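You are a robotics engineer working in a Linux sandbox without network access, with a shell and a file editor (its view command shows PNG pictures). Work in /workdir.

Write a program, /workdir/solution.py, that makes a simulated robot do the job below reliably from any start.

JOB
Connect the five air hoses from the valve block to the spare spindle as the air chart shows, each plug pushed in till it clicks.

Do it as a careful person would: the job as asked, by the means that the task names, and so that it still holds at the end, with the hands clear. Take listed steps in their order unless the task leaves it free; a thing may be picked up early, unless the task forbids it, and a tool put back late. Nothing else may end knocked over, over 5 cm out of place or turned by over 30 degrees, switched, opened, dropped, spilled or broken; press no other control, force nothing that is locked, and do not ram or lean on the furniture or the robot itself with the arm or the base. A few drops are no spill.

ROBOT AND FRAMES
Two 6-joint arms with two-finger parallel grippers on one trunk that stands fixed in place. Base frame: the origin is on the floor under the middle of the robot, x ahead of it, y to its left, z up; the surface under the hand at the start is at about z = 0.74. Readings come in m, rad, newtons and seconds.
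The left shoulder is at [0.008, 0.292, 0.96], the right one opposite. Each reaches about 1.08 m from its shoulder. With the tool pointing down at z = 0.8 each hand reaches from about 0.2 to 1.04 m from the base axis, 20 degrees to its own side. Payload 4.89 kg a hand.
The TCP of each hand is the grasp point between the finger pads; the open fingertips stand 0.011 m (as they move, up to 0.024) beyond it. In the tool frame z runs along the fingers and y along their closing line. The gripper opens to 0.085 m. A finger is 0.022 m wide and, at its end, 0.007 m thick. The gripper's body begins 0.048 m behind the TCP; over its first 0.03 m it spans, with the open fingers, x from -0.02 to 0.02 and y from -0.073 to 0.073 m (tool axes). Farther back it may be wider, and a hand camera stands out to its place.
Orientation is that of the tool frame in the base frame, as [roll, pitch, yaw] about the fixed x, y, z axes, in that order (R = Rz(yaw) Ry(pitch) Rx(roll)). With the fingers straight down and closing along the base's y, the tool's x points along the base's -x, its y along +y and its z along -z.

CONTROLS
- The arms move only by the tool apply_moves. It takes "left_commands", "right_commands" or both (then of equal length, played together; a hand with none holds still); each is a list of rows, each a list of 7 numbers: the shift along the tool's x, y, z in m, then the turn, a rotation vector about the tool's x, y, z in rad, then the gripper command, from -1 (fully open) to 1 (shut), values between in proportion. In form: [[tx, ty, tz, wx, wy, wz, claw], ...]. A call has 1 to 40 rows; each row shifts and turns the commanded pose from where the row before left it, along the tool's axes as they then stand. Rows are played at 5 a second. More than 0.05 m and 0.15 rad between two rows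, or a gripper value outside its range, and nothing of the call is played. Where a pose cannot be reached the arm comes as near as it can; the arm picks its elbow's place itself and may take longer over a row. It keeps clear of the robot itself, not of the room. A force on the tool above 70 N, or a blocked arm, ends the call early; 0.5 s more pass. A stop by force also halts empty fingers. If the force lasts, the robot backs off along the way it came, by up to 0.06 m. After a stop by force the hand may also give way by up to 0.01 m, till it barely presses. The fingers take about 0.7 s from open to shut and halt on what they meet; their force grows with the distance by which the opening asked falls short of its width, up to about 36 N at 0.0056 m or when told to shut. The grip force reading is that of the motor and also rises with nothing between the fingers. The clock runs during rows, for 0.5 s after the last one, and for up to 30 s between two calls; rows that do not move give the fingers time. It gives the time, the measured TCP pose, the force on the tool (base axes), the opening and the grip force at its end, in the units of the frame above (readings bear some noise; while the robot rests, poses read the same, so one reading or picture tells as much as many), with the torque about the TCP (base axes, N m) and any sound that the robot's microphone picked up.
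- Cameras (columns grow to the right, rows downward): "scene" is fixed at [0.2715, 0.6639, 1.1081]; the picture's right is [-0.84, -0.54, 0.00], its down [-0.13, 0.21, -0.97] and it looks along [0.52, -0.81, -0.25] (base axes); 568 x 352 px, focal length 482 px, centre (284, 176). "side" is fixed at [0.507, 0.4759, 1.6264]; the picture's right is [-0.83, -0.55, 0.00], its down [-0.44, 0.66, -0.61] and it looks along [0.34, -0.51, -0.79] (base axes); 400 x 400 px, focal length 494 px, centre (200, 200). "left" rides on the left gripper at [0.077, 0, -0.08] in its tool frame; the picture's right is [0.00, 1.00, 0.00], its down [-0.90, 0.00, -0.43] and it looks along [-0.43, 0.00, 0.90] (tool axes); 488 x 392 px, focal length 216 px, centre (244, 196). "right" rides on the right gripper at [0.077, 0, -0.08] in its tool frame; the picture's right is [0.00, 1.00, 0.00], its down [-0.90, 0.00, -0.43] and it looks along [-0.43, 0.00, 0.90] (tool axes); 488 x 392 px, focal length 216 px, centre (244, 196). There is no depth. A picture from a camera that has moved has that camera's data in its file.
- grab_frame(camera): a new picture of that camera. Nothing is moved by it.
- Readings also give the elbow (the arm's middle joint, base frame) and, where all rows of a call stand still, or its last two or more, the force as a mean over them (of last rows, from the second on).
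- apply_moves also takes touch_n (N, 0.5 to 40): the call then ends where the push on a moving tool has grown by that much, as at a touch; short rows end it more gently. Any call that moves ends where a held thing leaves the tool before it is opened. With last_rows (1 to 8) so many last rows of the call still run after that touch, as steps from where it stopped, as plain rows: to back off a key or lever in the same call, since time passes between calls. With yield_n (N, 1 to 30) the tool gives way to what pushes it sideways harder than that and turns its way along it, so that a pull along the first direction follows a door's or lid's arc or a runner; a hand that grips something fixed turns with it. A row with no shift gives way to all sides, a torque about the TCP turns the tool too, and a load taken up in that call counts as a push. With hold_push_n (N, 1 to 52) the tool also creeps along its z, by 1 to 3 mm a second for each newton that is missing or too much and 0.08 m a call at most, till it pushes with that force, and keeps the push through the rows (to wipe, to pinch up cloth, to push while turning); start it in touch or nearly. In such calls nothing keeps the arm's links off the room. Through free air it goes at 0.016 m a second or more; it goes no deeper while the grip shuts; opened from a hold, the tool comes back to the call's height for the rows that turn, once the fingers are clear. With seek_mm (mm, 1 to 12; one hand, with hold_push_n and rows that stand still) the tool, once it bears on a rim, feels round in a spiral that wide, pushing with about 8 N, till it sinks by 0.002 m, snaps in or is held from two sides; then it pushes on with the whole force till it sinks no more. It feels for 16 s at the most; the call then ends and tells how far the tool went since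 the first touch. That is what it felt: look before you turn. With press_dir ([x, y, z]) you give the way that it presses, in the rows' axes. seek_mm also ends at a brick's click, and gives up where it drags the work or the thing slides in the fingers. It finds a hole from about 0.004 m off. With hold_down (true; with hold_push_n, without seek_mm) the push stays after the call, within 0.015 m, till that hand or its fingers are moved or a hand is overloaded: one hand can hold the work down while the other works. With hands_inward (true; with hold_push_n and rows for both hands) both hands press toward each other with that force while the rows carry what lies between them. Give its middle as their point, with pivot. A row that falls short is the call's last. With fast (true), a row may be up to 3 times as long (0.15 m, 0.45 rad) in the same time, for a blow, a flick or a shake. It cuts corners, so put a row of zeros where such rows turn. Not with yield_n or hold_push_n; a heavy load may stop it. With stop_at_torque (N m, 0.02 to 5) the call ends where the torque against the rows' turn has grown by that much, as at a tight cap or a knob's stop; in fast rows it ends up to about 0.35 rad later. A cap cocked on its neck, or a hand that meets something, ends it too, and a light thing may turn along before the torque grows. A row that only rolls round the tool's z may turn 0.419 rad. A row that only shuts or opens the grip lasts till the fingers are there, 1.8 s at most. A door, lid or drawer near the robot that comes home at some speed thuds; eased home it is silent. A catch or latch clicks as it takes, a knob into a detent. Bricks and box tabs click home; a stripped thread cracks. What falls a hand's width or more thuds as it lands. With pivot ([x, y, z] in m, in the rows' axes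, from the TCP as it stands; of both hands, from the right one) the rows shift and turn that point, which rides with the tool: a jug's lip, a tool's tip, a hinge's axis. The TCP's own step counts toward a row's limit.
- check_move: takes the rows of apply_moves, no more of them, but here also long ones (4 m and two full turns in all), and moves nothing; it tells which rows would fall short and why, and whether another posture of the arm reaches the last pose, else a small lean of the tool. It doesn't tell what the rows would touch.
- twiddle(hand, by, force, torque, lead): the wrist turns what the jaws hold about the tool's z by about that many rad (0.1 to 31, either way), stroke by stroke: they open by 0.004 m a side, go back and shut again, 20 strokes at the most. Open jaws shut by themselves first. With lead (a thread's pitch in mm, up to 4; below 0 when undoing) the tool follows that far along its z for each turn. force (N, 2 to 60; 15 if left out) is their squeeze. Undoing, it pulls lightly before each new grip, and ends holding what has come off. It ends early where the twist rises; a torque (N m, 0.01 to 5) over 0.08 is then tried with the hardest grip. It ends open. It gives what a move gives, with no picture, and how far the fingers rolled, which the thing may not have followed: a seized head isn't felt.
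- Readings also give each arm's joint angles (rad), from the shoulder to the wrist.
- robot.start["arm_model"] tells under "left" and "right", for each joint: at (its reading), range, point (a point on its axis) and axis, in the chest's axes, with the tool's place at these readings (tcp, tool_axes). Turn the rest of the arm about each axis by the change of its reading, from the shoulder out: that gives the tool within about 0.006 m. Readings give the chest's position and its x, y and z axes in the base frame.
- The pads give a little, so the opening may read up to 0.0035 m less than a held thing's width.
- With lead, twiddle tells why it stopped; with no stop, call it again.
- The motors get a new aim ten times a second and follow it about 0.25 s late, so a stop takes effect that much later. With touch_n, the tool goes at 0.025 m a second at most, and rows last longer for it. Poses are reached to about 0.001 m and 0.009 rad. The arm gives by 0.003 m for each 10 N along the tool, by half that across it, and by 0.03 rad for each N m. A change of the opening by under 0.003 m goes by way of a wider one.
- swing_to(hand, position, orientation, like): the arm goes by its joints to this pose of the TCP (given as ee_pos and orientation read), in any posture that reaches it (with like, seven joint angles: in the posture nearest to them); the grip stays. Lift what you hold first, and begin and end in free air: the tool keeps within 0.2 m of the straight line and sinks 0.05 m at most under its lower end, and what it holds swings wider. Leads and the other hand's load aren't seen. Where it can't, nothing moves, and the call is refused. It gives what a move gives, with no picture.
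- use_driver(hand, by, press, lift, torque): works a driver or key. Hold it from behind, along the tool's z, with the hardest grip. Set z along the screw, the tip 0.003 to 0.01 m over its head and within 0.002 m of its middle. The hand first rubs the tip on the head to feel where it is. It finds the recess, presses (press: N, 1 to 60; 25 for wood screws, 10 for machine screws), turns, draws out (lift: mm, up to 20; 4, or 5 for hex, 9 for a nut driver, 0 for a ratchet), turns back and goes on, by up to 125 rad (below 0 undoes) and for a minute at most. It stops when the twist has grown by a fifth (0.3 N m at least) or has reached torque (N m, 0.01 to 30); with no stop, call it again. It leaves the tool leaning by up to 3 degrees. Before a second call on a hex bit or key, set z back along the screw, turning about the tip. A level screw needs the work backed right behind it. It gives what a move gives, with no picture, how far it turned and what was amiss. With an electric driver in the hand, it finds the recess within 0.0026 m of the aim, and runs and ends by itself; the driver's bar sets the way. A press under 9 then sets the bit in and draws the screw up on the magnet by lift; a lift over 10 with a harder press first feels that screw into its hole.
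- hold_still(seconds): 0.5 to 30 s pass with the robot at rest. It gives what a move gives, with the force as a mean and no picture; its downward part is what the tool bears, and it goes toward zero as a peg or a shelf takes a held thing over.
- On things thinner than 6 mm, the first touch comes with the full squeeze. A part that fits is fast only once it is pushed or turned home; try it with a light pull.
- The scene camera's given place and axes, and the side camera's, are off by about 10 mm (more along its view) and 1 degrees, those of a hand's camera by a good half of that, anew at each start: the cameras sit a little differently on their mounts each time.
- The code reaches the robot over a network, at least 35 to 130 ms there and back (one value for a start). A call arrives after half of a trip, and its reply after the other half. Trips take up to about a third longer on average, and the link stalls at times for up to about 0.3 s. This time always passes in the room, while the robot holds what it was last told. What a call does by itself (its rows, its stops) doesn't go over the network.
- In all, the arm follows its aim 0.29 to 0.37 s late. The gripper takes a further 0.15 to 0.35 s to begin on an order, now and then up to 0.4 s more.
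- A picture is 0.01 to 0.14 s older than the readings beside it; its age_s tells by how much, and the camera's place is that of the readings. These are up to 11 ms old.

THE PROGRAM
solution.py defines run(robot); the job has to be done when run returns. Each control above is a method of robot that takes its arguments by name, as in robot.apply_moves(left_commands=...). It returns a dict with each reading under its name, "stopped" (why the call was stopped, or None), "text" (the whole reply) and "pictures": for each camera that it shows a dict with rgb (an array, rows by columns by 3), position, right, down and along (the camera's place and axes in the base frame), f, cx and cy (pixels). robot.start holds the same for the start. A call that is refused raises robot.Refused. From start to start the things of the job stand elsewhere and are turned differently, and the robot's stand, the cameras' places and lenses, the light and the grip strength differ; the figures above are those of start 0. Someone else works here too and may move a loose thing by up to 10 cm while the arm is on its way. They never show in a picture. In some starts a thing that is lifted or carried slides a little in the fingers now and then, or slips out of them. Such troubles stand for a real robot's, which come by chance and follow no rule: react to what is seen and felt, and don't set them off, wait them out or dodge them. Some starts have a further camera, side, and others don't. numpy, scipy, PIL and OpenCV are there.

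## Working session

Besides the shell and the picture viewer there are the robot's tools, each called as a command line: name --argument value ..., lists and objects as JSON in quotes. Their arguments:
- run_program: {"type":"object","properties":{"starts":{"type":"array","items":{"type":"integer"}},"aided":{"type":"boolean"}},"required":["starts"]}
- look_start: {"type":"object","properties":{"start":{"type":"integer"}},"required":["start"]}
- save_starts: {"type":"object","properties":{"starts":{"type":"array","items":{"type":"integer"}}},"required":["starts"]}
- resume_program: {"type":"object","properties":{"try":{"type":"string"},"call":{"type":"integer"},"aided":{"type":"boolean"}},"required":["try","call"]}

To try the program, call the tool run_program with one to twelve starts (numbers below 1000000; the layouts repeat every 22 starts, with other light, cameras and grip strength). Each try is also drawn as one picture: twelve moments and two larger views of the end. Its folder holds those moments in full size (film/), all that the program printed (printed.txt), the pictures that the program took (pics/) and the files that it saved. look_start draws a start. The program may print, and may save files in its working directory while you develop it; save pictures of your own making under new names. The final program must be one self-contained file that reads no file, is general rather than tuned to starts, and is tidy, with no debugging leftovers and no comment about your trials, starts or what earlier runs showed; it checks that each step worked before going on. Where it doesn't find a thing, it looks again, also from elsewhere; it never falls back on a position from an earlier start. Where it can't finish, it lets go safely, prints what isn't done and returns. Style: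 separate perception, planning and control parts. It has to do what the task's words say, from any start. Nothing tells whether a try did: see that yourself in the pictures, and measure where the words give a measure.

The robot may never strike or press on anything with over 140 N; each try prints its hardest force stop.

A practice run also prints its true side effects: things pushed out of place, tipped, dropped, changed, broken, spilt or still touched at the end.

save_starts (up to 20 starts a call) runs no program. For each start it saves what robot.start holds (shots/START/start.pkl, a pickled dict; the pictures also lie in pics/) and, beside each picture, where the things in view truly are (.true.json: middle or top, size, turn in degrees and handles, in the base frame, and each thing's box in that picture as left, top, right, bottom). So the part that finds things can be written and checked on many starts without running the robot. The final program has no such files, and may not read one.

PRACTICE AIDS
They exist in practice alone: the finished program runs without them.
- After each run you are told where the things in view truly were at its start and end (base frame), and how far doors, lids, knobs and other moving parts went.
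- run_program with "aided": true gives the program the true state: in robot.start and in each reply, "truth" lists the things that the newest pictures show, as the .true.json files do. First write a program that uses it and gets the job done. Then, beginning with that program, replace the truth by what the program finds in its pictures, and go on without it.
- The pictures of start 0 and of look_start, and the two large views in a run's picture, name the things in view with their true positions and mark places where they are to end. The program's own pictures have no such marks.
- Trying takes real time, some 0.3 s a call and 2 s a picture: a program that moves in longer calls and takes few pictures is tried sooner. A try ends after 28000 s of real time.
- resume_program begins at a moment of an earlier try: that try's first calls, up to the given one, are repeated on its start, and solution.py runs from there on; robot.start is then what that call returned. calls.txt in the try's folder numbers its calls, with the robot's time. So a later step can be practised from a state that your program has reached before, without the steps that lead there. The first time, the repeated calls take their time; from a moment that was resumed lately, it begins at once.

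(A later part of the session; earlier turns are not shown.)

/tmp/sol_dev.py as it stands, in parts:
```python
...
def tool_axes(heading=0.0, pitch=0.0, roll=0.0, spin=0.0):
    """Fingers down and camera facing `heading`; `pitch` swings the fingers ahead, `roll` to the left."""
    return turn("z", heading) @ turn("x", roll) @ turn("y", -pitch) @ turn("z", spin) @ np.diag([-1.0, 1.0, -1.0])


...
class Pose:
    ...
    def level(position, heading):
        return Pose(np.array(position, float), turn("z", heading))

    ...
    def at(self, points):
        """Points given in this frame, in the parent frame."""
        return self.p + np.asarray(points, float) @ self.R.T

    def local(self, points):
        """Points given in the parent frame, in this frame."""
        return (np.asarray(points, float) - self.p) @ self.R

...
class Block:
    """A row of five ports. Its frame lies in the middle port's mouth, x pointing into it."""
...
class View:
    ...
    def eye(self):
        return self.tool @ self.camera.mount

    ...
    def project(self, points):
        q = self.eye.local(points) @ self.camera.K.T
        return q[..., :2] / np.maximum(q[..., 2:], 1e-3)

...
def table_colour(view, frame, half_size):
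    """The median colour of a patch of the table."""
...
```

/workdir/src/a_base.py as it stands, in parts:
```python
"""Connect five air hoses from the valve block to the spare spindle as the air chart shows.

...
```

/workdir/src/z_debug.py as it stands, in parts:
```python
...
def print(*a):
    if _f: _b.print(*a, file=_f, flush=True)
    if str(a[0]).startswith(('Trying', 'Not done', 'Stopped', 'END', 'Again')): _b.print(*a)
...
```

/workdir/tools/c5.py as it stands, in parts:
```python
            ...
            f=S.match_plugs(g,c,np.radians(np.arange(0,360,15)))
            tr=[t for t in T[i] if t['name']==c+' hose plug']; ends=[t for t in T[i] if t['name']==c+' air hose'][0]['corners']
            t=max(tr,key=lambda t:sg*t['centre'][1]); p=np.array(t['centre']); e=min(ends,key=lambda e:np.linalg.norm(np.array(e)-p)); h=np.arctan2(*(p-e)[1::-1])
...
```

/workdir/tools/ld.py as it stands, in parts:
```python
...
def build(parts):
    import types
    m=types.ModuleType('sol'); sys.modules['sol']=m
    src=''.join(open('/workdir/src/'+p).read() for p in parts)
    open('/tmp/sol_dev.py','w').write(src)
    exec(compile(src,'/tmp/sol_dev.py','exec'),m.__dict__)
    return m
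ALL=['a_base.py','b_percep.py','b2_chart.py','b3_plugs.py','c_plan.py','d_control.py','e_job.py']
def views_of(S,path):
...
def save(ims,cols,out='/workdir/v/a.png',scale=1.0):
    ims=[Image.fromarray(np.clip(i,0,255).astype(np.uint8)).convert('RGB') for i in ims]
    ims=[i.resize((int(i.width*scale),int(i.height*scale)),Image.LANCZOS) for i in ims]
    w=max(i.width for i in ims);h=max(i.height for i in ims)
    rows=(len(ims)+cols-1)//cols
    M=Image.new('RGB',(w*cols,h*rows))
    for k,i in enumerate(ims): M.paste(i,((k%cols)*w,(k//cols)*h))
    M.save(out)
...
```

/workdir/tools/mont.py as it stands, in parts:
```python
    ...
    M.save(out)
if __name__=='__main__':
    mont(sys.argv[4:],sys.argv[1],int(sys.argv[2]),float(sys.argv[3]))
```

```bash
cd /workdir && grep -v '^     #' runs/009_start7/debug.txt | grep -v cand | cut -c1-150 | head -120; grep -A32 'PLUG valve orange' runs/009_start7/debug.txt | cut -c1-260
```

```text
calib 21 21 0.112 [ 0.0016 -0.0064 -0.0008 -0.0003  0.0055 -0.0067  0.8762  0.085   0.7818  0.    ] [0.57 0.48 0.17 2.3  3.19 1.76 0.11 0.07 0.14 3.  
calib 24 24 0.088 [ 0.0005 -0.0007 -0.007  -0.0029 -0.0079  0.0047  0.8757 -0.2552  0.7816 -0.0014] [0.55 0.43 0.16 1.88 2.99 1.81 0.1  0.07 0.13 3.13
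PLUG valve orange 0
  close 0.88 [ 0.001  -0.0015  0.    ] 0.0
  grasp [0.8512 0.3205 0.764 ] pitch 0 opening 0.028 clutter 0.0
  short -0.0003
  HELD [-0.0037 -0.      0.0167] 0
  depth 0.0101 False
  depth 0.0156 True
  pull depth 0.0154 True
PLUG valve green 0
  close 0.83 [ 0.002  -0.0005  0.    ] 0.0
  grasp [0.6284 0.2215 0.764 ] pitch 0 opening 0.028 clutter 0.0
  short -0.0003
  HELD [-0.0037 -0.      0.0173] 0
  depth 0.0111 False
  depth 0.0164 True
  pull depth 0.0163 True
PLUG valve yellow 0
  close 0.84 [0.001 0.    0.   ] -0.03
  grasp [0.7676 0.239  0.764 ] pitch 0 opening 0.028 clutter 0.0
  short -0.0005
  HELD [-0.0033  0.      0.0168] 0
  depth 0.0099 False
  depth 0.0152 True
  pull depth 0.0151 True
PLUG valve red 0
  close 0.85 [0. 0. 0.] 0.0
  grasp [0.6477 0.3065 0.764 ] pitch 0 opening 0.028 clutter 0.0
  short -0.0002
  HELD [-0.0035  0.      0.017 ] 0
  depth 0.011 False
  depth 0.0168 True
  pull depth 0.0167 True
PLUG valve blue 0
  close 0.85 [ 0.001  -0.0005  0.    ] 0.0
  grasp [0.6968 0.2244 0.764 ] pitch 0 opening 0.028 clutter 0.0
  short -0.0005
  HELD [-0.0037  0.      0.0169] 0
  depth 0.0035 False
  seek depth 0.0161 True
  pull depth 0.016 True
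PLUG spindle red 0
Trying again: no way to free the red plug.
PLUG spindle red 1
Trying again: no way to free the red plug.
PLUG spindle red 2
Trying again: no way to free the red plug.
PLUG spindle red 3
Trying again: no way to free the red plug.
PLUG spindle red 4
Trying again: no way to free the red plug.
PLUG spindle blue 0
  close 0.83 [ 0.001 -0.     0.   ] 0.0
  grasp [ 0.6694 -0.3325  0.764 ] pitch 0 opening 0.028 clutter 0.0
  short -0.0005
  HELD [-0.0041  0.      0.017 ] 0
  depth 0.0072 False
  depth 0.0163 True
  pull depth 0.0162 True
PLUG spindle green 0
  close 0.82 [-0.0005  0.0005  0.    ] 0.0
  grasp [ 0.6338 -0.4765  0.764 ] pitch 0 opening 0.028 clutter 0.0
  short -0.0002
  HELD [-0.0028 -0.      0.0169] 0
  depth 0.0069 False
  depth 0.0156 True
  pull depth 0.0155 True
PLUG spindle orange 0
  freeing [ 0.9148 -0.4834  0.7686] -0.7504915783575621 0.028 -> [ 0.812  -0.4288  0.7686] -0.7504915783575622
  short -0.0011
PLUG spindle orange 1
  close 0.87 [ 0.0005 -0.0005  0.    ] 0.0
  grasp [ 0.8147 -0.4224  0.764 ] pitch 0 opening 0.028 clutter 0.0
  short -0.0003
  HELD [-0.0035  0.      0.0171] 0
  depth 0.0018 False
  seek depth 0.011 False
  pull depth 0.0109 True
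Trying again: the orange plug did not click in.
PLUG spindle orange 2
  freeing [ 0.6826 -0.3679  0.764 ] -0.2123981847105867 0.02 -> [ 0.6056 -0.3658  0.764 ] -0.21239818471058666
  short 0.0001
PLUG spindle orange 3
  close 0.88 [-0.     -0.0005  0.    ] 0.0
  grasp [ 0.6431 -0.4873  0.764 ] pitch 0 opening 0.028 clutter 0.0
  short -0.0003
  HELD [-0.0034 -0.      0.017 ] 0
  depth 0.01 False
  depth 0.0153 True
  pull depth 0.0151 True
PLUG spindle yellow 0
  close 0.86 [0.     0.0005 0.    ] 0.0
  grasp [ 0.7617 -0.4345  0.764 ] pitch 0 opening 0.028 clutter 0.0
  short -0.0004
  HELD [-0.004  -0.      0.0169] 0
  depth 0.0105 False
  depth 0.016 True
  pull depth 0.0159 True
Not done: the red hose is not connected to the spindle.
END t 397.0 calls 231 cpu 44
PLUG valve orange 0
     #22 t=27.1 r n=11 [0.6051, -0.4248, 1.0503] w 0.0852 F [0.4, 0.5, -0.3]  
     #23 t=29.0 l n=6 [0.7694, 0.1915, 1.002] w 0.0852 F [0.9, 1.2, 0.3]  
     #24 grab_frame {'camera': 'left'}
  cand orange 0.8 [0.8497 0.323  0.7478] 1.57
  cand orange 0.47 [ 0.8532 -0.1375  0.7478] 1.57
  cand orange 0.77 [0.8497 0.322  0.7478] 1.57
  cand orange 0.47 [0.8446 0.0867 0.7478] 1.62
     #25 t=34.0 l n=13 [0.8497, 0.3198, 0.8744] w 0.0852 F [-0.2, -0.1, 0.1]  
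     #26 grab_frame {'camera': 'left'}
  close 0.88 [ 0.001  -0.0015  0.    ] 0.0
  grasp [0.8512 0.3205 0.764 ] pitch 0 opening 0.028 clutter 0.0
     #27 t=36.6 l n=7 [0.8512, 0.3208, 0.7946] w 0.0284 F [-0.8, -0.9, 0.3]  
     #28 t=39.2 l n=9 [0.8519, 0.3206, 0.7637] w 0.0284 F [0.0, 0.1, 1.8] {'touch_n': 4} ["stopped in row 9 (left hand): the force on the tool changed by as much as was asked; the commanded pose now lies on the row's line, as far along as th"]
  short -0.0003
     #29 t=40.1 l n=1 [0.8506, 0.3203, 0.7646] w 0.0284 F [-0.2, 0.1, 0.3]  
     #30 t=41.5 l n=1 [0.8506, 0.3203, 0.7645] w 0.0154 F [-0.5, 0.0, -0.4]  
     #31 t=43.2 l n=5 [0.8504, 0.3201, 0.8548] w 0.0154 F [-0.6, 0.1, 0.4]  
     #32 t=47.8 l n=20 [0.8333, -0.0179, 0.7981] w 0.0154 F [0.3, -0.3, 0.0]  
     #33 grab_frame {'camera': 'left'}
  HELD [-0.0037 -0.      0.0167] 0
     #34 t=49.0 l n=2 [0.8372, -0.018, 0.7976] w 0.0154 F [-0.2, -0.3, -0.2]  
     #35 t=51.0 l n=10 [0.8541, -0.0182, 0.7979] w 0.0154 F [2.8, -0.2, -1.2] {'touch_n': 6} ["stopped in row 8 (left hand): the force on the tool changed by as much as was asked; the commanded pose now lies on the row's line, as far along as th"]
  depth 0.0101 False
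     #36 t=53.5 l n=10 [0.8599, -0.0182, 0.798] w 0.0154 F [-0.2, 0.7, -0.5] {'touch_n': 24} ['heard: snap', "stopped in row 9 (left hand): the force on the tool changed by as much as was asked; the commanded pose now lies on the row's line, as far along as th
  depth 0.0156 True
     #37 t=54.6 l n=10 [0.8595, -0.0183, 0.7977] w 0.0154 F [0.0, -0.2, 0.7] {'touch_n': 5} ["stopped in row 3 (left hand): the force on the tool changed by as much as was asked; the commanded pose now lies on the row's line, as far along as th"]
  pull depth 0.0154 True
     #38 t=55.8 l n=1 [0.8595, -0.0183, 0.7977] w 0.0252 F [-0.2, -0.1, 0.7]  
     #39 t=58.1 l n=8 [0.8589, -0.0099, 0.896] w 0.0252 F [0.8, 0.3, 0.6]  
PLUG valve green 0
     #40 t=60.1 l n=7 [0.7714, 0.1921, 1.0023] w 0.0851 F [0.3, -0.7, -0.1]  
     #41 grab_frame {'camera': 'left'}
```

View /workdir/runs/009_start9/film.png

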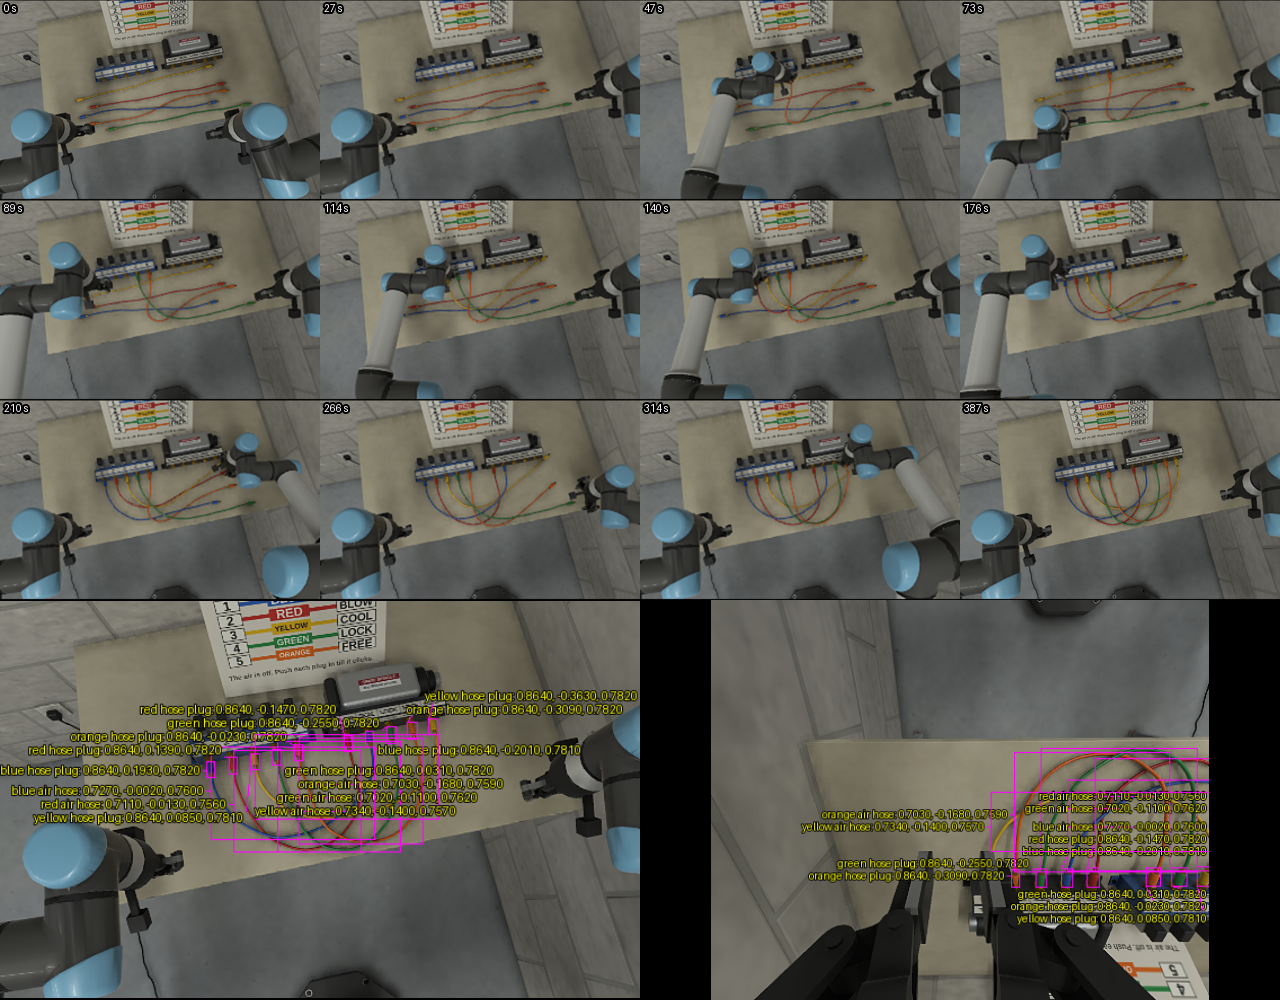

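```bash
cd /workdir && cat > tools/sh.py <<'EOF'
# usage: sh.py cols scale run:call ... ; shows logged pictures upright
from ld import *
cache={}
ims=[]
for a in sys.argv[3:]:
    r,n=a.split(':')
    if r not in cache: cache[r]=pickle.load(open(f'/workdir/runs/{r}/log.pkl','rb'))['calls']
    for k in n.split(','):
        name,kw,rep=cache[r][int(k)-1]
        im=np.ascontiguousarray(rep['pictures'][kw['camera']]['rgb'][::-1,::-1,:3])
        cv2.putText(im,f'{r} #{k}',(5,15),0,0.5,(255,255,0),1); ims.append(im)
save(ims,int(sys.argv[1]),scale=float(sys.argv[2]))
EOF
for s in 5 7 9 1; do echo == $s; grep -E 'PLUG|grab_frame|freeing|Trying|seek' runs/009_start$s/debug.txt | sed -E "s/ +#([0-9]+) grab_frame.*/#\1/" | tr '\n' ' ' | sed 's/PLUG/\n/g' | cut -c1-200| tail -n +2; done
```

```text
== 5
 valve orange 0 #24 #26 #33 
 valve green 0 #41 #43 #50 
 valve yellow 0 #58 #60 #67 
 valve red 0 #75 #77 #84      #87 t=151.9 l n=5 [0.8649, 0.1383, 0.799] w 0.0158 F [-1.9, -0.7, 0.9] {'hold_push_n': 25, 'seek_mm': 7} ['the left tool went since the first touch: [0.0145, -0.0008, 0.0
 valve blue 0 #92 #94 #101 
 spindle red 0 #110 #112 #119 
 spindle blue 0 #127 Trying again: no way to free the blue plug. 
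 spindle blue 1 #129 Trying again: no way to free the blue plug. 
 spindle blue 2 #131 Trying again: no way to free the blue plug. 
 spindle blue 3 #133 Trying again: no way to free the blue plug. 
 spindle blue 4 #135 Trying again: no way to free the blue plug. 
 spindle green 0 #137 #139 #146 
 spindle orange 0 #154 #156 #163 
 spindle yellow 0 #171   freeing [ 0.8274 -0.3571  0.7638] -0.8629835128907254 0.014 -> [ 0.7822 -0.3618  0.7638] -0.8629835128907254 
 spindle yellow 1 #183 #185 #192      #195 t=349.9 r n=5 [0.8627, -0.3628, 0.7984] w 0.0157 F [-1.2, -1.2, -1.4] {'hold_push_n': 25, 'seek_mm': 7} ['the right tool went since the first touch: [0.0187,
== 7
 valve orange 0 #24 #26 #33 
 valve green 0 #41 #43 #50 
 valve yellow 0 #58 #60 #67 
 valve red 0 #75 #77 #84 
 valve blue 0 #92 #94 #101      #104 t=176.7 l n=5 [0.8611, 0.1928, 0.799] w 0.0155 F [-0.9, 0.5, 1.3] {'hold_push_n': 25, 'seek_mm': 7} ['the left tool went since the first touch: [0.011, -0.0001, 0.
 spindle red 0 #110 Trying again: no way to free the red plug. 
 spindle red 1 #112 Trying again: no way to free the red plug. 
 spindle red 2 #114 Trying again: no way to free the red plug. 
 spindle red 3 #116 Trying again: no way to free the red plug. 
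 spindle red 4 #118 Trying again: no way to free the red plug. 
 spindle blue 0 #120 #122 #129 
 spindle green 0 #137 #139 #146 
 spindle orange 0 #154   freeing [ 0.9148 -0.4834  0.7686] -0.7504915783575621 0.028 -> [ 0.812  -0.4288  0.7686] -0.7504915783575622 
 spindle orange 1 #166 #168 #175      #178 t=306.6 r n=5 [0.8551, -0.3086, 0.8007] w 0.0155 F [-2.0, 0.2, 0.7] {'hold_push_n': 25, 'seek_mm': 7} ['the right tool went since the first touch: [0.0092, 0
 spindle orange 2 #185   freeing [ 0.6826 -0.3679  0.764 ] -0.2123981847105867 0.02 -> [ 0.6056 -0.3658  0.764 ] -0.21239818471058666 
 spindle orange 3 #197 #199 #206 
 spindle yellow 0 #214 #216 #223 
== 9
 valve orange 0 #24 #26 #33 
 valve green 0 #41 #43 #50 
 valve yellow 0 #58 #60 #67 
 valve red 0 #75 #77 #84 
 valve blue 0 #92 #94 #101 
 spindle red 0 #110   freeing [ 0.7579 -0.332   0.7639] 1.5415435399637598 0.02 -> [ 0.8062 -0.3578  0.7639] 1.5415435399637598 
 spindle red 1 #122 #124 #131 
 spindle blue 0 #139 #141 #148 
 spindle green 0 #156 #158 #165 
 spindle orange 0 #173 #175 #182 
 spindle yellow 0 #190   freeing [ 0.8315 -0.3363  0.7656] -1.0221557435857473 0.02 -> [ 0.7541 -0.339   0.7656] -1.0221557435857473 Trying again: the yellow hose was missed. 
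 spindle yellow 1 #200   freeing [ 0.8004 -0.2766  0.7639] -1.0856545682803507 0.014 -> [ 0.7227 -0.2792  0.7639] -1.0856545682803507 
 spindle yellow 2 #212 #214 #221 
== 1
 valve orange 0 #24 #26 #33 
 valve green 0 #41 #43 #50      #53 t=93.6 l n=5 [0.8662, -0.014, 0.7981] w 0.0157 F [-1.4, 0.3, 0.5] {'hold_push_n': 25, 'seek_mm': 7} ['the left tool went since the first touch: [0.0153, 0.0004, 0.0
 valve yellow 0 #58 #60 #67 
 valve red 0 #75 #77 #84 
 valve blue 0 #92 #94 #101 
 spindle red 0 #110 #112 #119 
 spindle blue 0 #127   freeing [ 0.8447 -0.3717  0.7697] -1.4269575775753607 0.022 -> [ 0.7994 -0.3311  0.7697] -1.4269575775753605 
 spindle blue 1 #139 #141 #148 
 spindle green 0 #156 #158 #165 
 spindle orange 0 #173 #175 #182 
 spindle yellow 0 #190 #192 #199 
```

```bash
cd /workdir && python3 tools/sh.py 3 1.3 009_start5:110,127 009_start7:110,185 009_start9:190,200; grep -h "hold_push_n" runs/009_start*/debug.txt | cut -c100-420
```

```text
k_mm': 7} ['the left tool went since the first touch: [0.0153, 0.0004, 0.0]', 'heard: snap', 'stopped in row 5 (left hand): it sank and bears again, or is held from two sides; the commanded pose is now the measured one']
ek_mm': 7} ['the left tool went since the first touch: [0.0145, -0.0008, 0.0003]', 'heard: snap', 'stopped in row 5 (left hand): it sank and bears again, or is held from two sides; the commanded pose is now the measured one']
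 'seek_mm': 7} ['the right tool went since the first touch: [0.0187, 0.0, -0.0029]', 'heard: snap', 'stopped in row 5 (right hand): it sank and bears again, or is held from two sides; the commanded pose is now the measured one']
ek_mm': 7} ['the left tool went since the first touch: [0.011, -0.0001, 0.0006]', 'heard: snap', 'stopped in row 5 (left hand): it sank and bears again, or is held from two sides; the commanded pose is now the measured one']
seek_mm': 7} ['the right tool went since the first touch: [0.0092, 0.0, 0.0026]', 'stopped in row 5 (right hand): it sank and bears again, or is held from two sides; the commanded pose is now the measured one']
```

View /workdir/v/a.png

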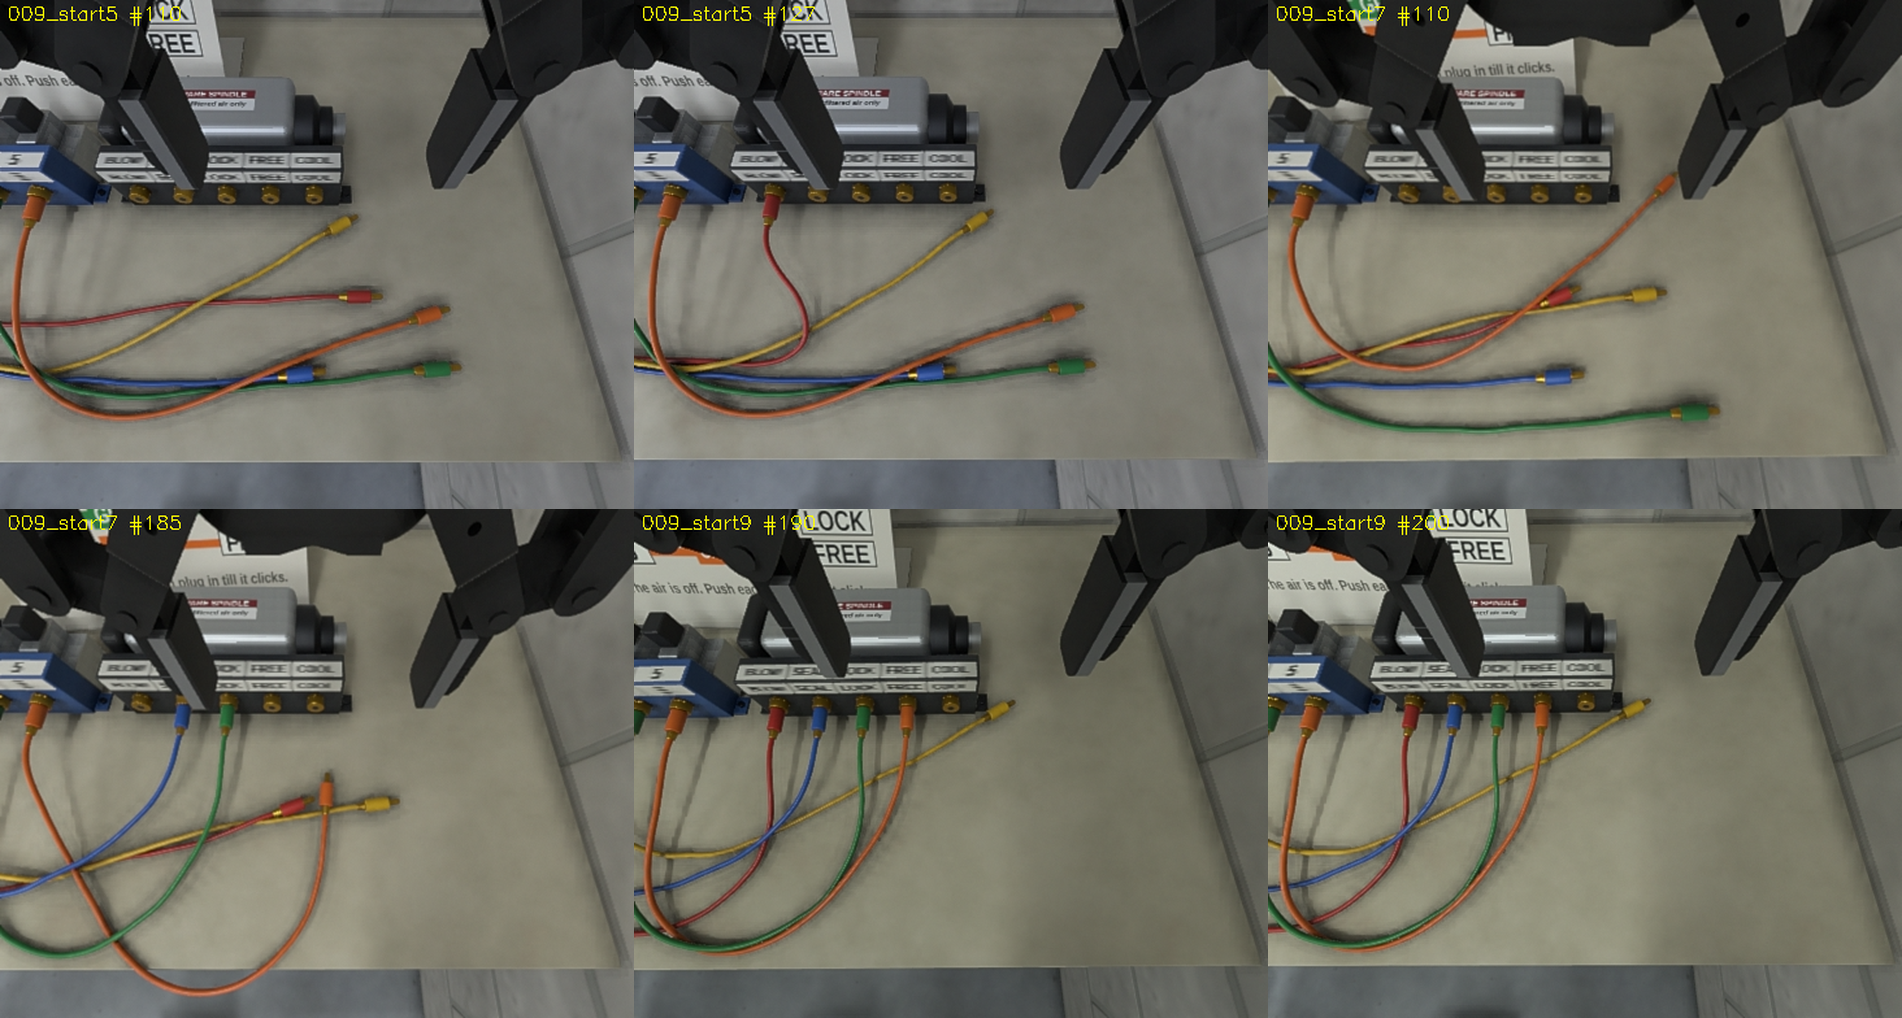

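```bash
cd /workdir && cat > tools/h1.py <<'EOF'
from ld import *
import re,os
S=build(ALL)
np.set_printoptions(precision=1,suppress=True,linewidth=200)
def load(r):
    a,V,T,L=views_of(S,f'/workdir/runs/{r}'); txt=open(f'/workdir/runs/{r}/debug.txt').read()
    for h,l in zip(('left','right'),re.findall(r'calib.*?\[(.*?)\]',txt)[-2:]):
        x=np.array(l.split(),float); a.cameras[h].error=x[:6]; a.cameras[h].block=S.Block(S.Pose.level(x[6:9],x[9]))
    for v in (V[2],V[3]): v.camera.table_colour=S.table_colour(v,S.Pose.level([0.76,v.eye.p[1],S.TABLE_Z],0),(0.1,0.2))
    return a,V,T,L,txt
def helds(r):
    a,V,T,L,txt=load(r); lines=txt.split('\n')
    for k,l in enumerate(lines):
        if l.startswith('PLUG'): name,c=l.split()[1:3]
        if 'HELD' in l:
            i=int(re.search(r'#(\d+)',lines[k-1]).group(1)); p=np.array(re.search(r'\[(.*?)\]',l).group(1).split(),float); pitch=float(l.split()[-1])
            v=V[i]; held=S.Pose(p,S.tool_axes(pitch=pitch).T); pl=v.tool@held
            tr=[t for t in (T[i] or []) if t['name']==c+' hose plug']; t=min(tr,key=lambda t:np.linalg.norm(t['centre']-pl.p)) if tr else None
            ax=None
            if t:
                ends=[x for x in T[i] if x['name']==c+' air hose'][0]['corners']; e=min(ends,key=lambda e:np.linalg.norm(np.array(e)-t['centre']))
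            d=[x.split()[1] for x in lines[k:k+5] if x.startswith('  depth')]
            yield r,i,c,v,held,t,d
if __name__=='__main__':
    ims=[]
    for r in ('009_start5','009_start7','009_start9','009_start1'):
        for r,i,c,v,held,t,d in helds(r):
            pl=v.tool@held; e=pl.local(t['centre'])*1e3-[2,0,0]
            flag=abs(e).max()>1.5 or abs(t['tilt']-90)>1
            if flag: print(r,i,c,e,t['tilt'],d)
            if (flag or i in(33,)) and len(ims)<16:
                u=v.project(pl.at([0,0,0])); x0,y0=int(u[0])-60,int(u[1])-70
                im=cv2.resize(v.rgb[y0:y0+140,x0:x0+120],None,fx=3,fy=3,interpolation=cv2.INTER_CUBIC)
                for x,rr in ((S.STEM_END,.0037),(.013,.008),(-.013,.008),(S.FERRULE_END,.005)):
                    for an in np.arange(0,6.28,.4):
                        q=(v.project(pl.at([x,rr*np.cos(an),rr*np.sin(an)]))-[x0,y0]+.5)*3; cv2.circle(im,(int(q[0]),int(q[1])),1,(255,255,255),-1)
                im=np.ascontiguousarray(im[::-1,::-1]); cv2.putText(im,f'{r[-1]} #{i} tilt{t["tilt"]}',(5,15),0,0.5,(255,255,0),1); ims.append(im)
    save(ims,5)
EOF
python3 tools/h1.py
```

```text
009_start7 50 green [-1.7  0.5  0.4] 90 ['0.0111']
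009_start7 84 red [-1.6  0.3  0.2] 90 ['0.011']
009_start7 175 orange [-0.7 -0.1  1.6] 84 ['0.0018']
009_start9 67 yellow [ 0.5  0.3 -0. ] 93 ['0.0096']
009_start9 84 red [-0.9  0.   0.4] 92 ['0.0108']
009_start9 101 blue [-0.8 -0.4  0.6] 92 ['0.0108']
009_start9 165 green [-1.6  0.1  0.8] 90 ['0.0105']
009_start9 182 orange [-0.2 -0.1 -0. ] 93 ['0.0094']
009_start1 50 green [-1.9  0.4 -0.5] 90 ['0.0045']
009_start1 84 red [-2.  -0.  -0.1] 91 ['0.0117']
```

View /workdir/v/a.png

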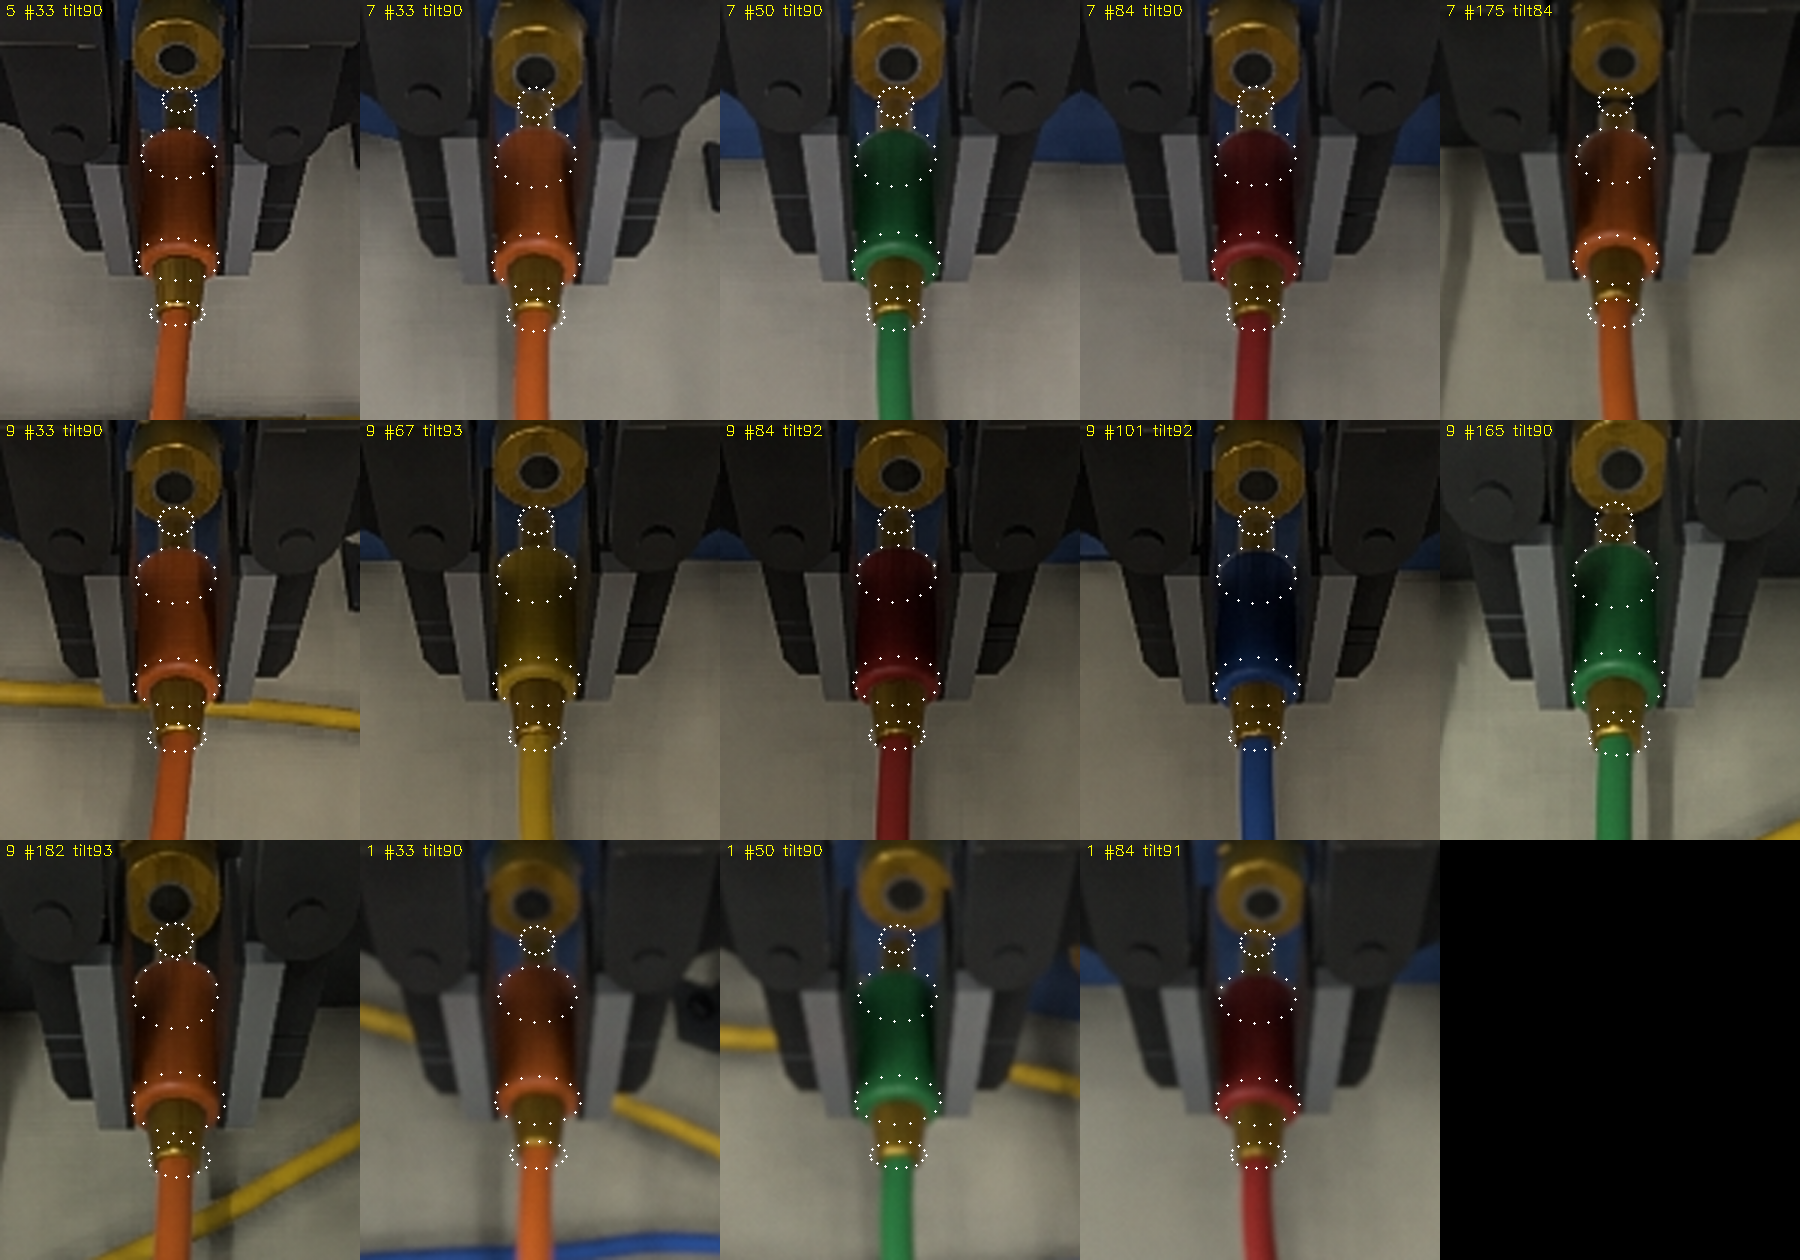

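```bash
cd /workdir && sed -n 178p runs/009_start7/calls.txt && cat > solution.py <<'EOF'
import numpy as np
def show(r):
    print(r['time_s'], r['right_ee_pos'], r['right_orientation'], r['right_width'], r['right_wrist_force'], r['right_wrist_torque'], [l[:130] for l in r['text'].split('\n') if l.startswith(('heard','stopped','the right'))])
def run(robot):
    show(robot.start)
    tip=[-0.032,0,0.017]
    rows=[[0,0,0,0,0,0,1]]*2+[[0,0,0,0,0.03,0,1]]*4+[[0,0,0,0,-0.03,0,1]]*8+[[0,0,0,0,0.03,0,1]]*4
    show(robot.apply_moves(right_commands=rows,hold_push_n=25,press_dir=[-1,0,0],pivot=tip))
    show(robot.apply_moves(right_commands=[[0.002,0,0,0,0,0,1]]*10,touch_n=5))
    show(robot.apply_moves(right_commands=[[0.002,0,0,0,0,0,1]]*10,touch_n=5))
    r=robot.grab_frame(camera='right')
    print([t for t in r['truth'] if t['name']=='orange hose plug'])
EOF
```

```text
178 306.6 s apply_moves
```

resume_program --try "runs/009_start7" --call 178 --aided true

```text
start 7: the program ran to its end; ended at 314 s after 4 calls; force stops 0; side effects: air orange plug b is still touched; picture: runs/010_start7/film.png
truly, at the start (base frame, m): green air hose middle [0.638, -0.107, 0.744]; green hose plug middle [0.628, 0.226, 0.748], turned 7.0 degrees; green hose plug middle [0.632, -0.441, 0.748], turned 178.0 degrees; blue air hose middle [0.673, -0.09, 0.744]; blue hose plug middle [0.699, 0.229, 0.748], turned 173.0 degrees; blue hose plug middle [0.676, -0.411, 0.748], turned 0.0 degrees; orange air hose middle [0.855, -0.008, 0.744]; orange hose plug middle [0.851, 0.325, 0.748], turned 1.0 degrees; orange hose plug middle [0.856, -0.342, 0.748], turned 180.0 degrees; red air hose middle [0.709, -0.002, 0.746]; red hose plug middle [0.646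, 0.312, 0.748], turned -173.0 degrees; red hose plug middle [0.768, -0.317, 0.748], turned 7.0 degrees; yellow air hose middle [0.763, -0.089, 0.744]; yellow hose plug middle [0.768, 0.244, 0.748], turned 0.0 degrees; yellow hose plug middle [0.756, -0.423, 0.748], turned 178.0 degrees
truly, at the end (base frame, m): green air hose middle [0.702, -0.11, 0.76]; green hose plug middle [0.864, 0.031, 0.782], turned -84.0 degrees; green hose plug middle [0.864, -0.255, 0.782], turned -93.0 degrees; blue air hose middle [0.726, -0.002, 0.762]; blue hose plug middle [0.864, 0.193, 0.782], turned 111.0 degrees; blue hose plug middle [0.864, -0.201, 0.782], turned -92.0 degrees; orange air hose middle [0.707, -0.195, 0.759]; orange hose plug middle [0.864, -0.023, 0.782], turned -88.0 degrees; orange hose plug middle [0.864, -0.309, 0.782], turned -89.0 degrees; red air hose middle [0.716, -0.041, 0.752]; red hose plug middle [0.864, 0.139, 0.782], turned 90.0 degrees; red hose plug middle [0.761, -0.336, 0.748], turned 18.0 degrees; yellow air hose middle [0.73, -0.122, 0.753]; yellow hose plug middle [0.864, 0.085, 0.782], turned -86.0 degrees; yellow hose plug middle [0.762, -0.436, 0.748], turned -174.0 degrees; air chart middle [1.146, -0.136, 0.873], turned -85.0 degrees
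307.5 [0.8555, -0.3089, 0.8011] [3.14, -0.033, -3.14] 0.0158 [-2.8, 0.2, 0.4] [0.0, -0.14, 0.0] ['the right tool went since the first touch: [0.009, 0.0005, 0.0027]', 'stopped in row 5 (right hand): it sank and bears again, or is held from two sides; the commanded pose is now the measured one']
311.8 [0.8638, -0.3092, 0.7982] [-3.141, -0.049, -3.142] 0.0158 [-21.0, -2.0, 0.4] [0.01, 0.15, 0.04] ['heard: snap']
312.9 [0.8637, -0.3093, 0.7981] [3.138, -0.042, -3.14] 0.0158 [-0.3, -0.4, -3.7] [-0.03, 0.06, 0.02] ["stopped in row 3 (right hand): the force on the tool changed by as much as was asked; the commanded pose now lies on the row's lin"]
314.0 [0.8636, -0.3093, 0.7981] [3.138, -0.042, -3.14] 0.0158 [0.2, 0.5, -3.5] [-0.02, 0.03, -0.01] ["stopped in row 3 (right hand): the force on the tool changed by as much as was asked; the commanded pose now lies on the row's lin"]
[{'name': 'orange hose plug', 'centre': [0.864, -0.023, 0.782], 'size': [0.016, 0.016, 0.053], 'yaw': -88.0, 'tilt': 91, 'foot_top_z': [0.771, 0.793]}, {'name': 'orange hose plug', 'centre': [0.864, -0.309, 0.782], 'size': [0.016, 0.016, 0.053], 'yaw': -89.0, 'tilt': 89, 'foot_top_z': [0.771, 0.793]}]
```

```bash
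cd /workdir && grep -A16 'PLUG spindle yellow 0' runs/009_start9/debug.txt | cut -c1-200; grep -A12 'PLUG spindle yellow 1' runs/009_start9/debug.txt | cut -c1-130 | tail -8;  grep -B7 -A2 'hold_push' runs/009_start5/debug.txt | cut -c1-130; head -2 runs/009_start5/debug.txt | cut -c1-110
```

```text
PLUG spindle yellow 0
     #189 t=319.1 r n=5 [0.7705, -0.3663, 1.0091] w 0.0846 F [0.3, -0.7, 0.5]  
     #190 grab_frame {'camera': 'right'}
  cand yellow 0.76 [ 0.8918 -0.4317  0.7477] -1.01
  cand yellow 0.32 [0.8562 0.0095 0.7477] 3.14
  cand yellow 0.35 [ 0.8424 -0.346   0.7477] -0.91
  freeing [ 0.8315 -0.3363  0.7656] -1.0221557435857473 0.02 -> [ 0.7541 -0.339   0.7656] -1.0221557435857473
     #191 t=323.8 r n=9 [0.8311, -0.3364, 0.8747] w 0.0197 F [-0.7, 0.6, 0.2]  
     #192 t=325.6 r n=6 [0.8312, -0.3362, 0.7956] w 0.0197 F [-0.3, 0.8, 0.5]  
     #193 t=327.9 r n=9 [0.8321, -0.3364, 0.7729] w 0.0197 F [0.2, -1.7, 0.8] {'touch_n': 4} ["stopped in row 9 (right hand): the force on the tool changed by as much as was asked; the commanded pose 
  short 0.0073
     #194 t=328.7 r n=1 [0.8311, -0.3358, 0.7736] w 0.0197 F [-0.4, 1.0, 1.1]  
     #195 t=329.9 r n=1 [0.8314, -0.3359, 0.7738] w 0.0001 F [0.0, 0.3, 0.0]  
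     #196 t=331.1 r n=3 [0.8313, -0.3365, 0.8231] w 0.0001 F [0.6, -0.1, 0.2]  
Trying again: the yellow hose was missed.
     #197 t=332.6 r n=1 [0.8314, -0.3369, 0.8228] w 0.0102 F [0.0, -0.7, 0.3]  
     #198 t=334.6 r n=7 [0.8281, -0.3315, 0.9234] w 0.0102 F [-0.2, -1.0, -0.7]  
  cand yellow 0.33 [ 0.8352 -0.3503  0.7477] -1.15
  cand yellow 0.32 [0.8557 0.0095 0.7477] 3.14
  freeing [ 0.8004 -0.2766  0.7639] -1.0856545682803507 0.014 -> [ 0.7227 -0.2792  0.7639] -1.0856545682803507
     #201 t=341.5 r n=9 [0.8009, -0.2778, 0.8728] w 0.0146 F [0.9, -0.3, -0.4]  
     #202 t=343.3 r n=6 [0.8012, -0.2769, 0.7942] w 0.0146 F [0.3, -0.6, 0.8]  
     #203 t=345.9 r n=9 [0.7999, -0.2752, 0.7645] w 0.0146 F [-0.2, -0.2, 1.2] {'touch_n': 4} ["stopped in row 9 (right hand): the
  short 0.0006
     #204 t=346.8 r n=1 [0.7997, -0.2771, 0.7653] w 0.0146 F [-0.6, -0.4, -2.0]  
     #82 t=139.3 l n=5 [0.7894, 0.1817, 0.8539] w 0.016 F [1.2, -0.8, -0.6]  
     #83 t=143.5 l n=17 [0.8323, 0.1397, 0.8003] w 0.0158 F [-0.1, 0.1, -0.4]  
     #84 grab_frame {'camera': 'left'}
  HELD [-0.0038  0.      0.0173] 0
     #85 t=144.7 l n=2 [0.8376, 0.1385, 0.7994] w 0.0158 F [0.4, -0.6, -0.3]  
     #86 t=146.5 l n=10 [0.848, 0.1394, 0.7987] w 0.0158 F [-0.1, -3.3, 2.0] {'touch_n': 6} ["stopped in row 6 (left hand): the fo
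  depth 0.0044 False
     #87 t=151.9 l n=5 [0.8649, 0.1383, 0.799] w 0.0158 F [-1.9, -0.7, 0.9] {'hold_push_n': 25, 'seek_mm': 7} ['the left tool went
  seek depth 0.0184 True
     #88 t=153.1 l n=10 [0.8645, 0.1383, 0.799] w 0.0158 F [-1.3, 0.0, 0.7] {'touch_n': 5} ["stopped in row 3 (left hand): the for
--
     #190 t=337.3 r n=5 [0.8112, -0.4006, 0.8554] w 0.0157 F [0.0, 1.2, -0.9]  
     #191 t=340.6 r n=13 [0.8348, -0.3624, 0.7959] w 0.0157 F [-0.3, 0.0, -0.9]  
     #192 grab_frame {'camera': 'right'}
  HELD [-0.0035  0.      0.0172] 0
     #193 t=341.8 r n=2 [0.8361, -0.3641, 0.8007] w 0.0157 F [-0.2, -0.1, -0.7]  
     #194 t=343.5 r n=10 [0.8437, -0.3629, 0.8014] w 0.0157 F [-1.8, -0.1, -0.9] {'touch_n': 6} ["stopped in row 5 (right hand): t
  depth 0.0003 False
     #195 t=349.9 r n=5 [0.8627, -0.3628, 0.7984] w 0.0157 F [-1.2, -1.2, -1.4] {'hold_push_n': 25, 'seek_mm': 7} ['the right tool
  seek depth 0.0174 True
     #196 t=351.0 r n=10 [0.8626, -0.3628, 0.7984] w 0.0157 F [0.8, -0.1, 0.0] {'touch_n': 5} ["stopped in row 3 (right hand): the
     #1 t=1.8 l n=5 [0.7572, 0.1777, 0.9985] w 0.0852 F [0.7, 0.8, -0.1]  
     #1 t=1.8 r n=5 [0.7614, -0.2597, 1.0003] w 0.085 F [-0.2, -0.2, -0.2]  
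```

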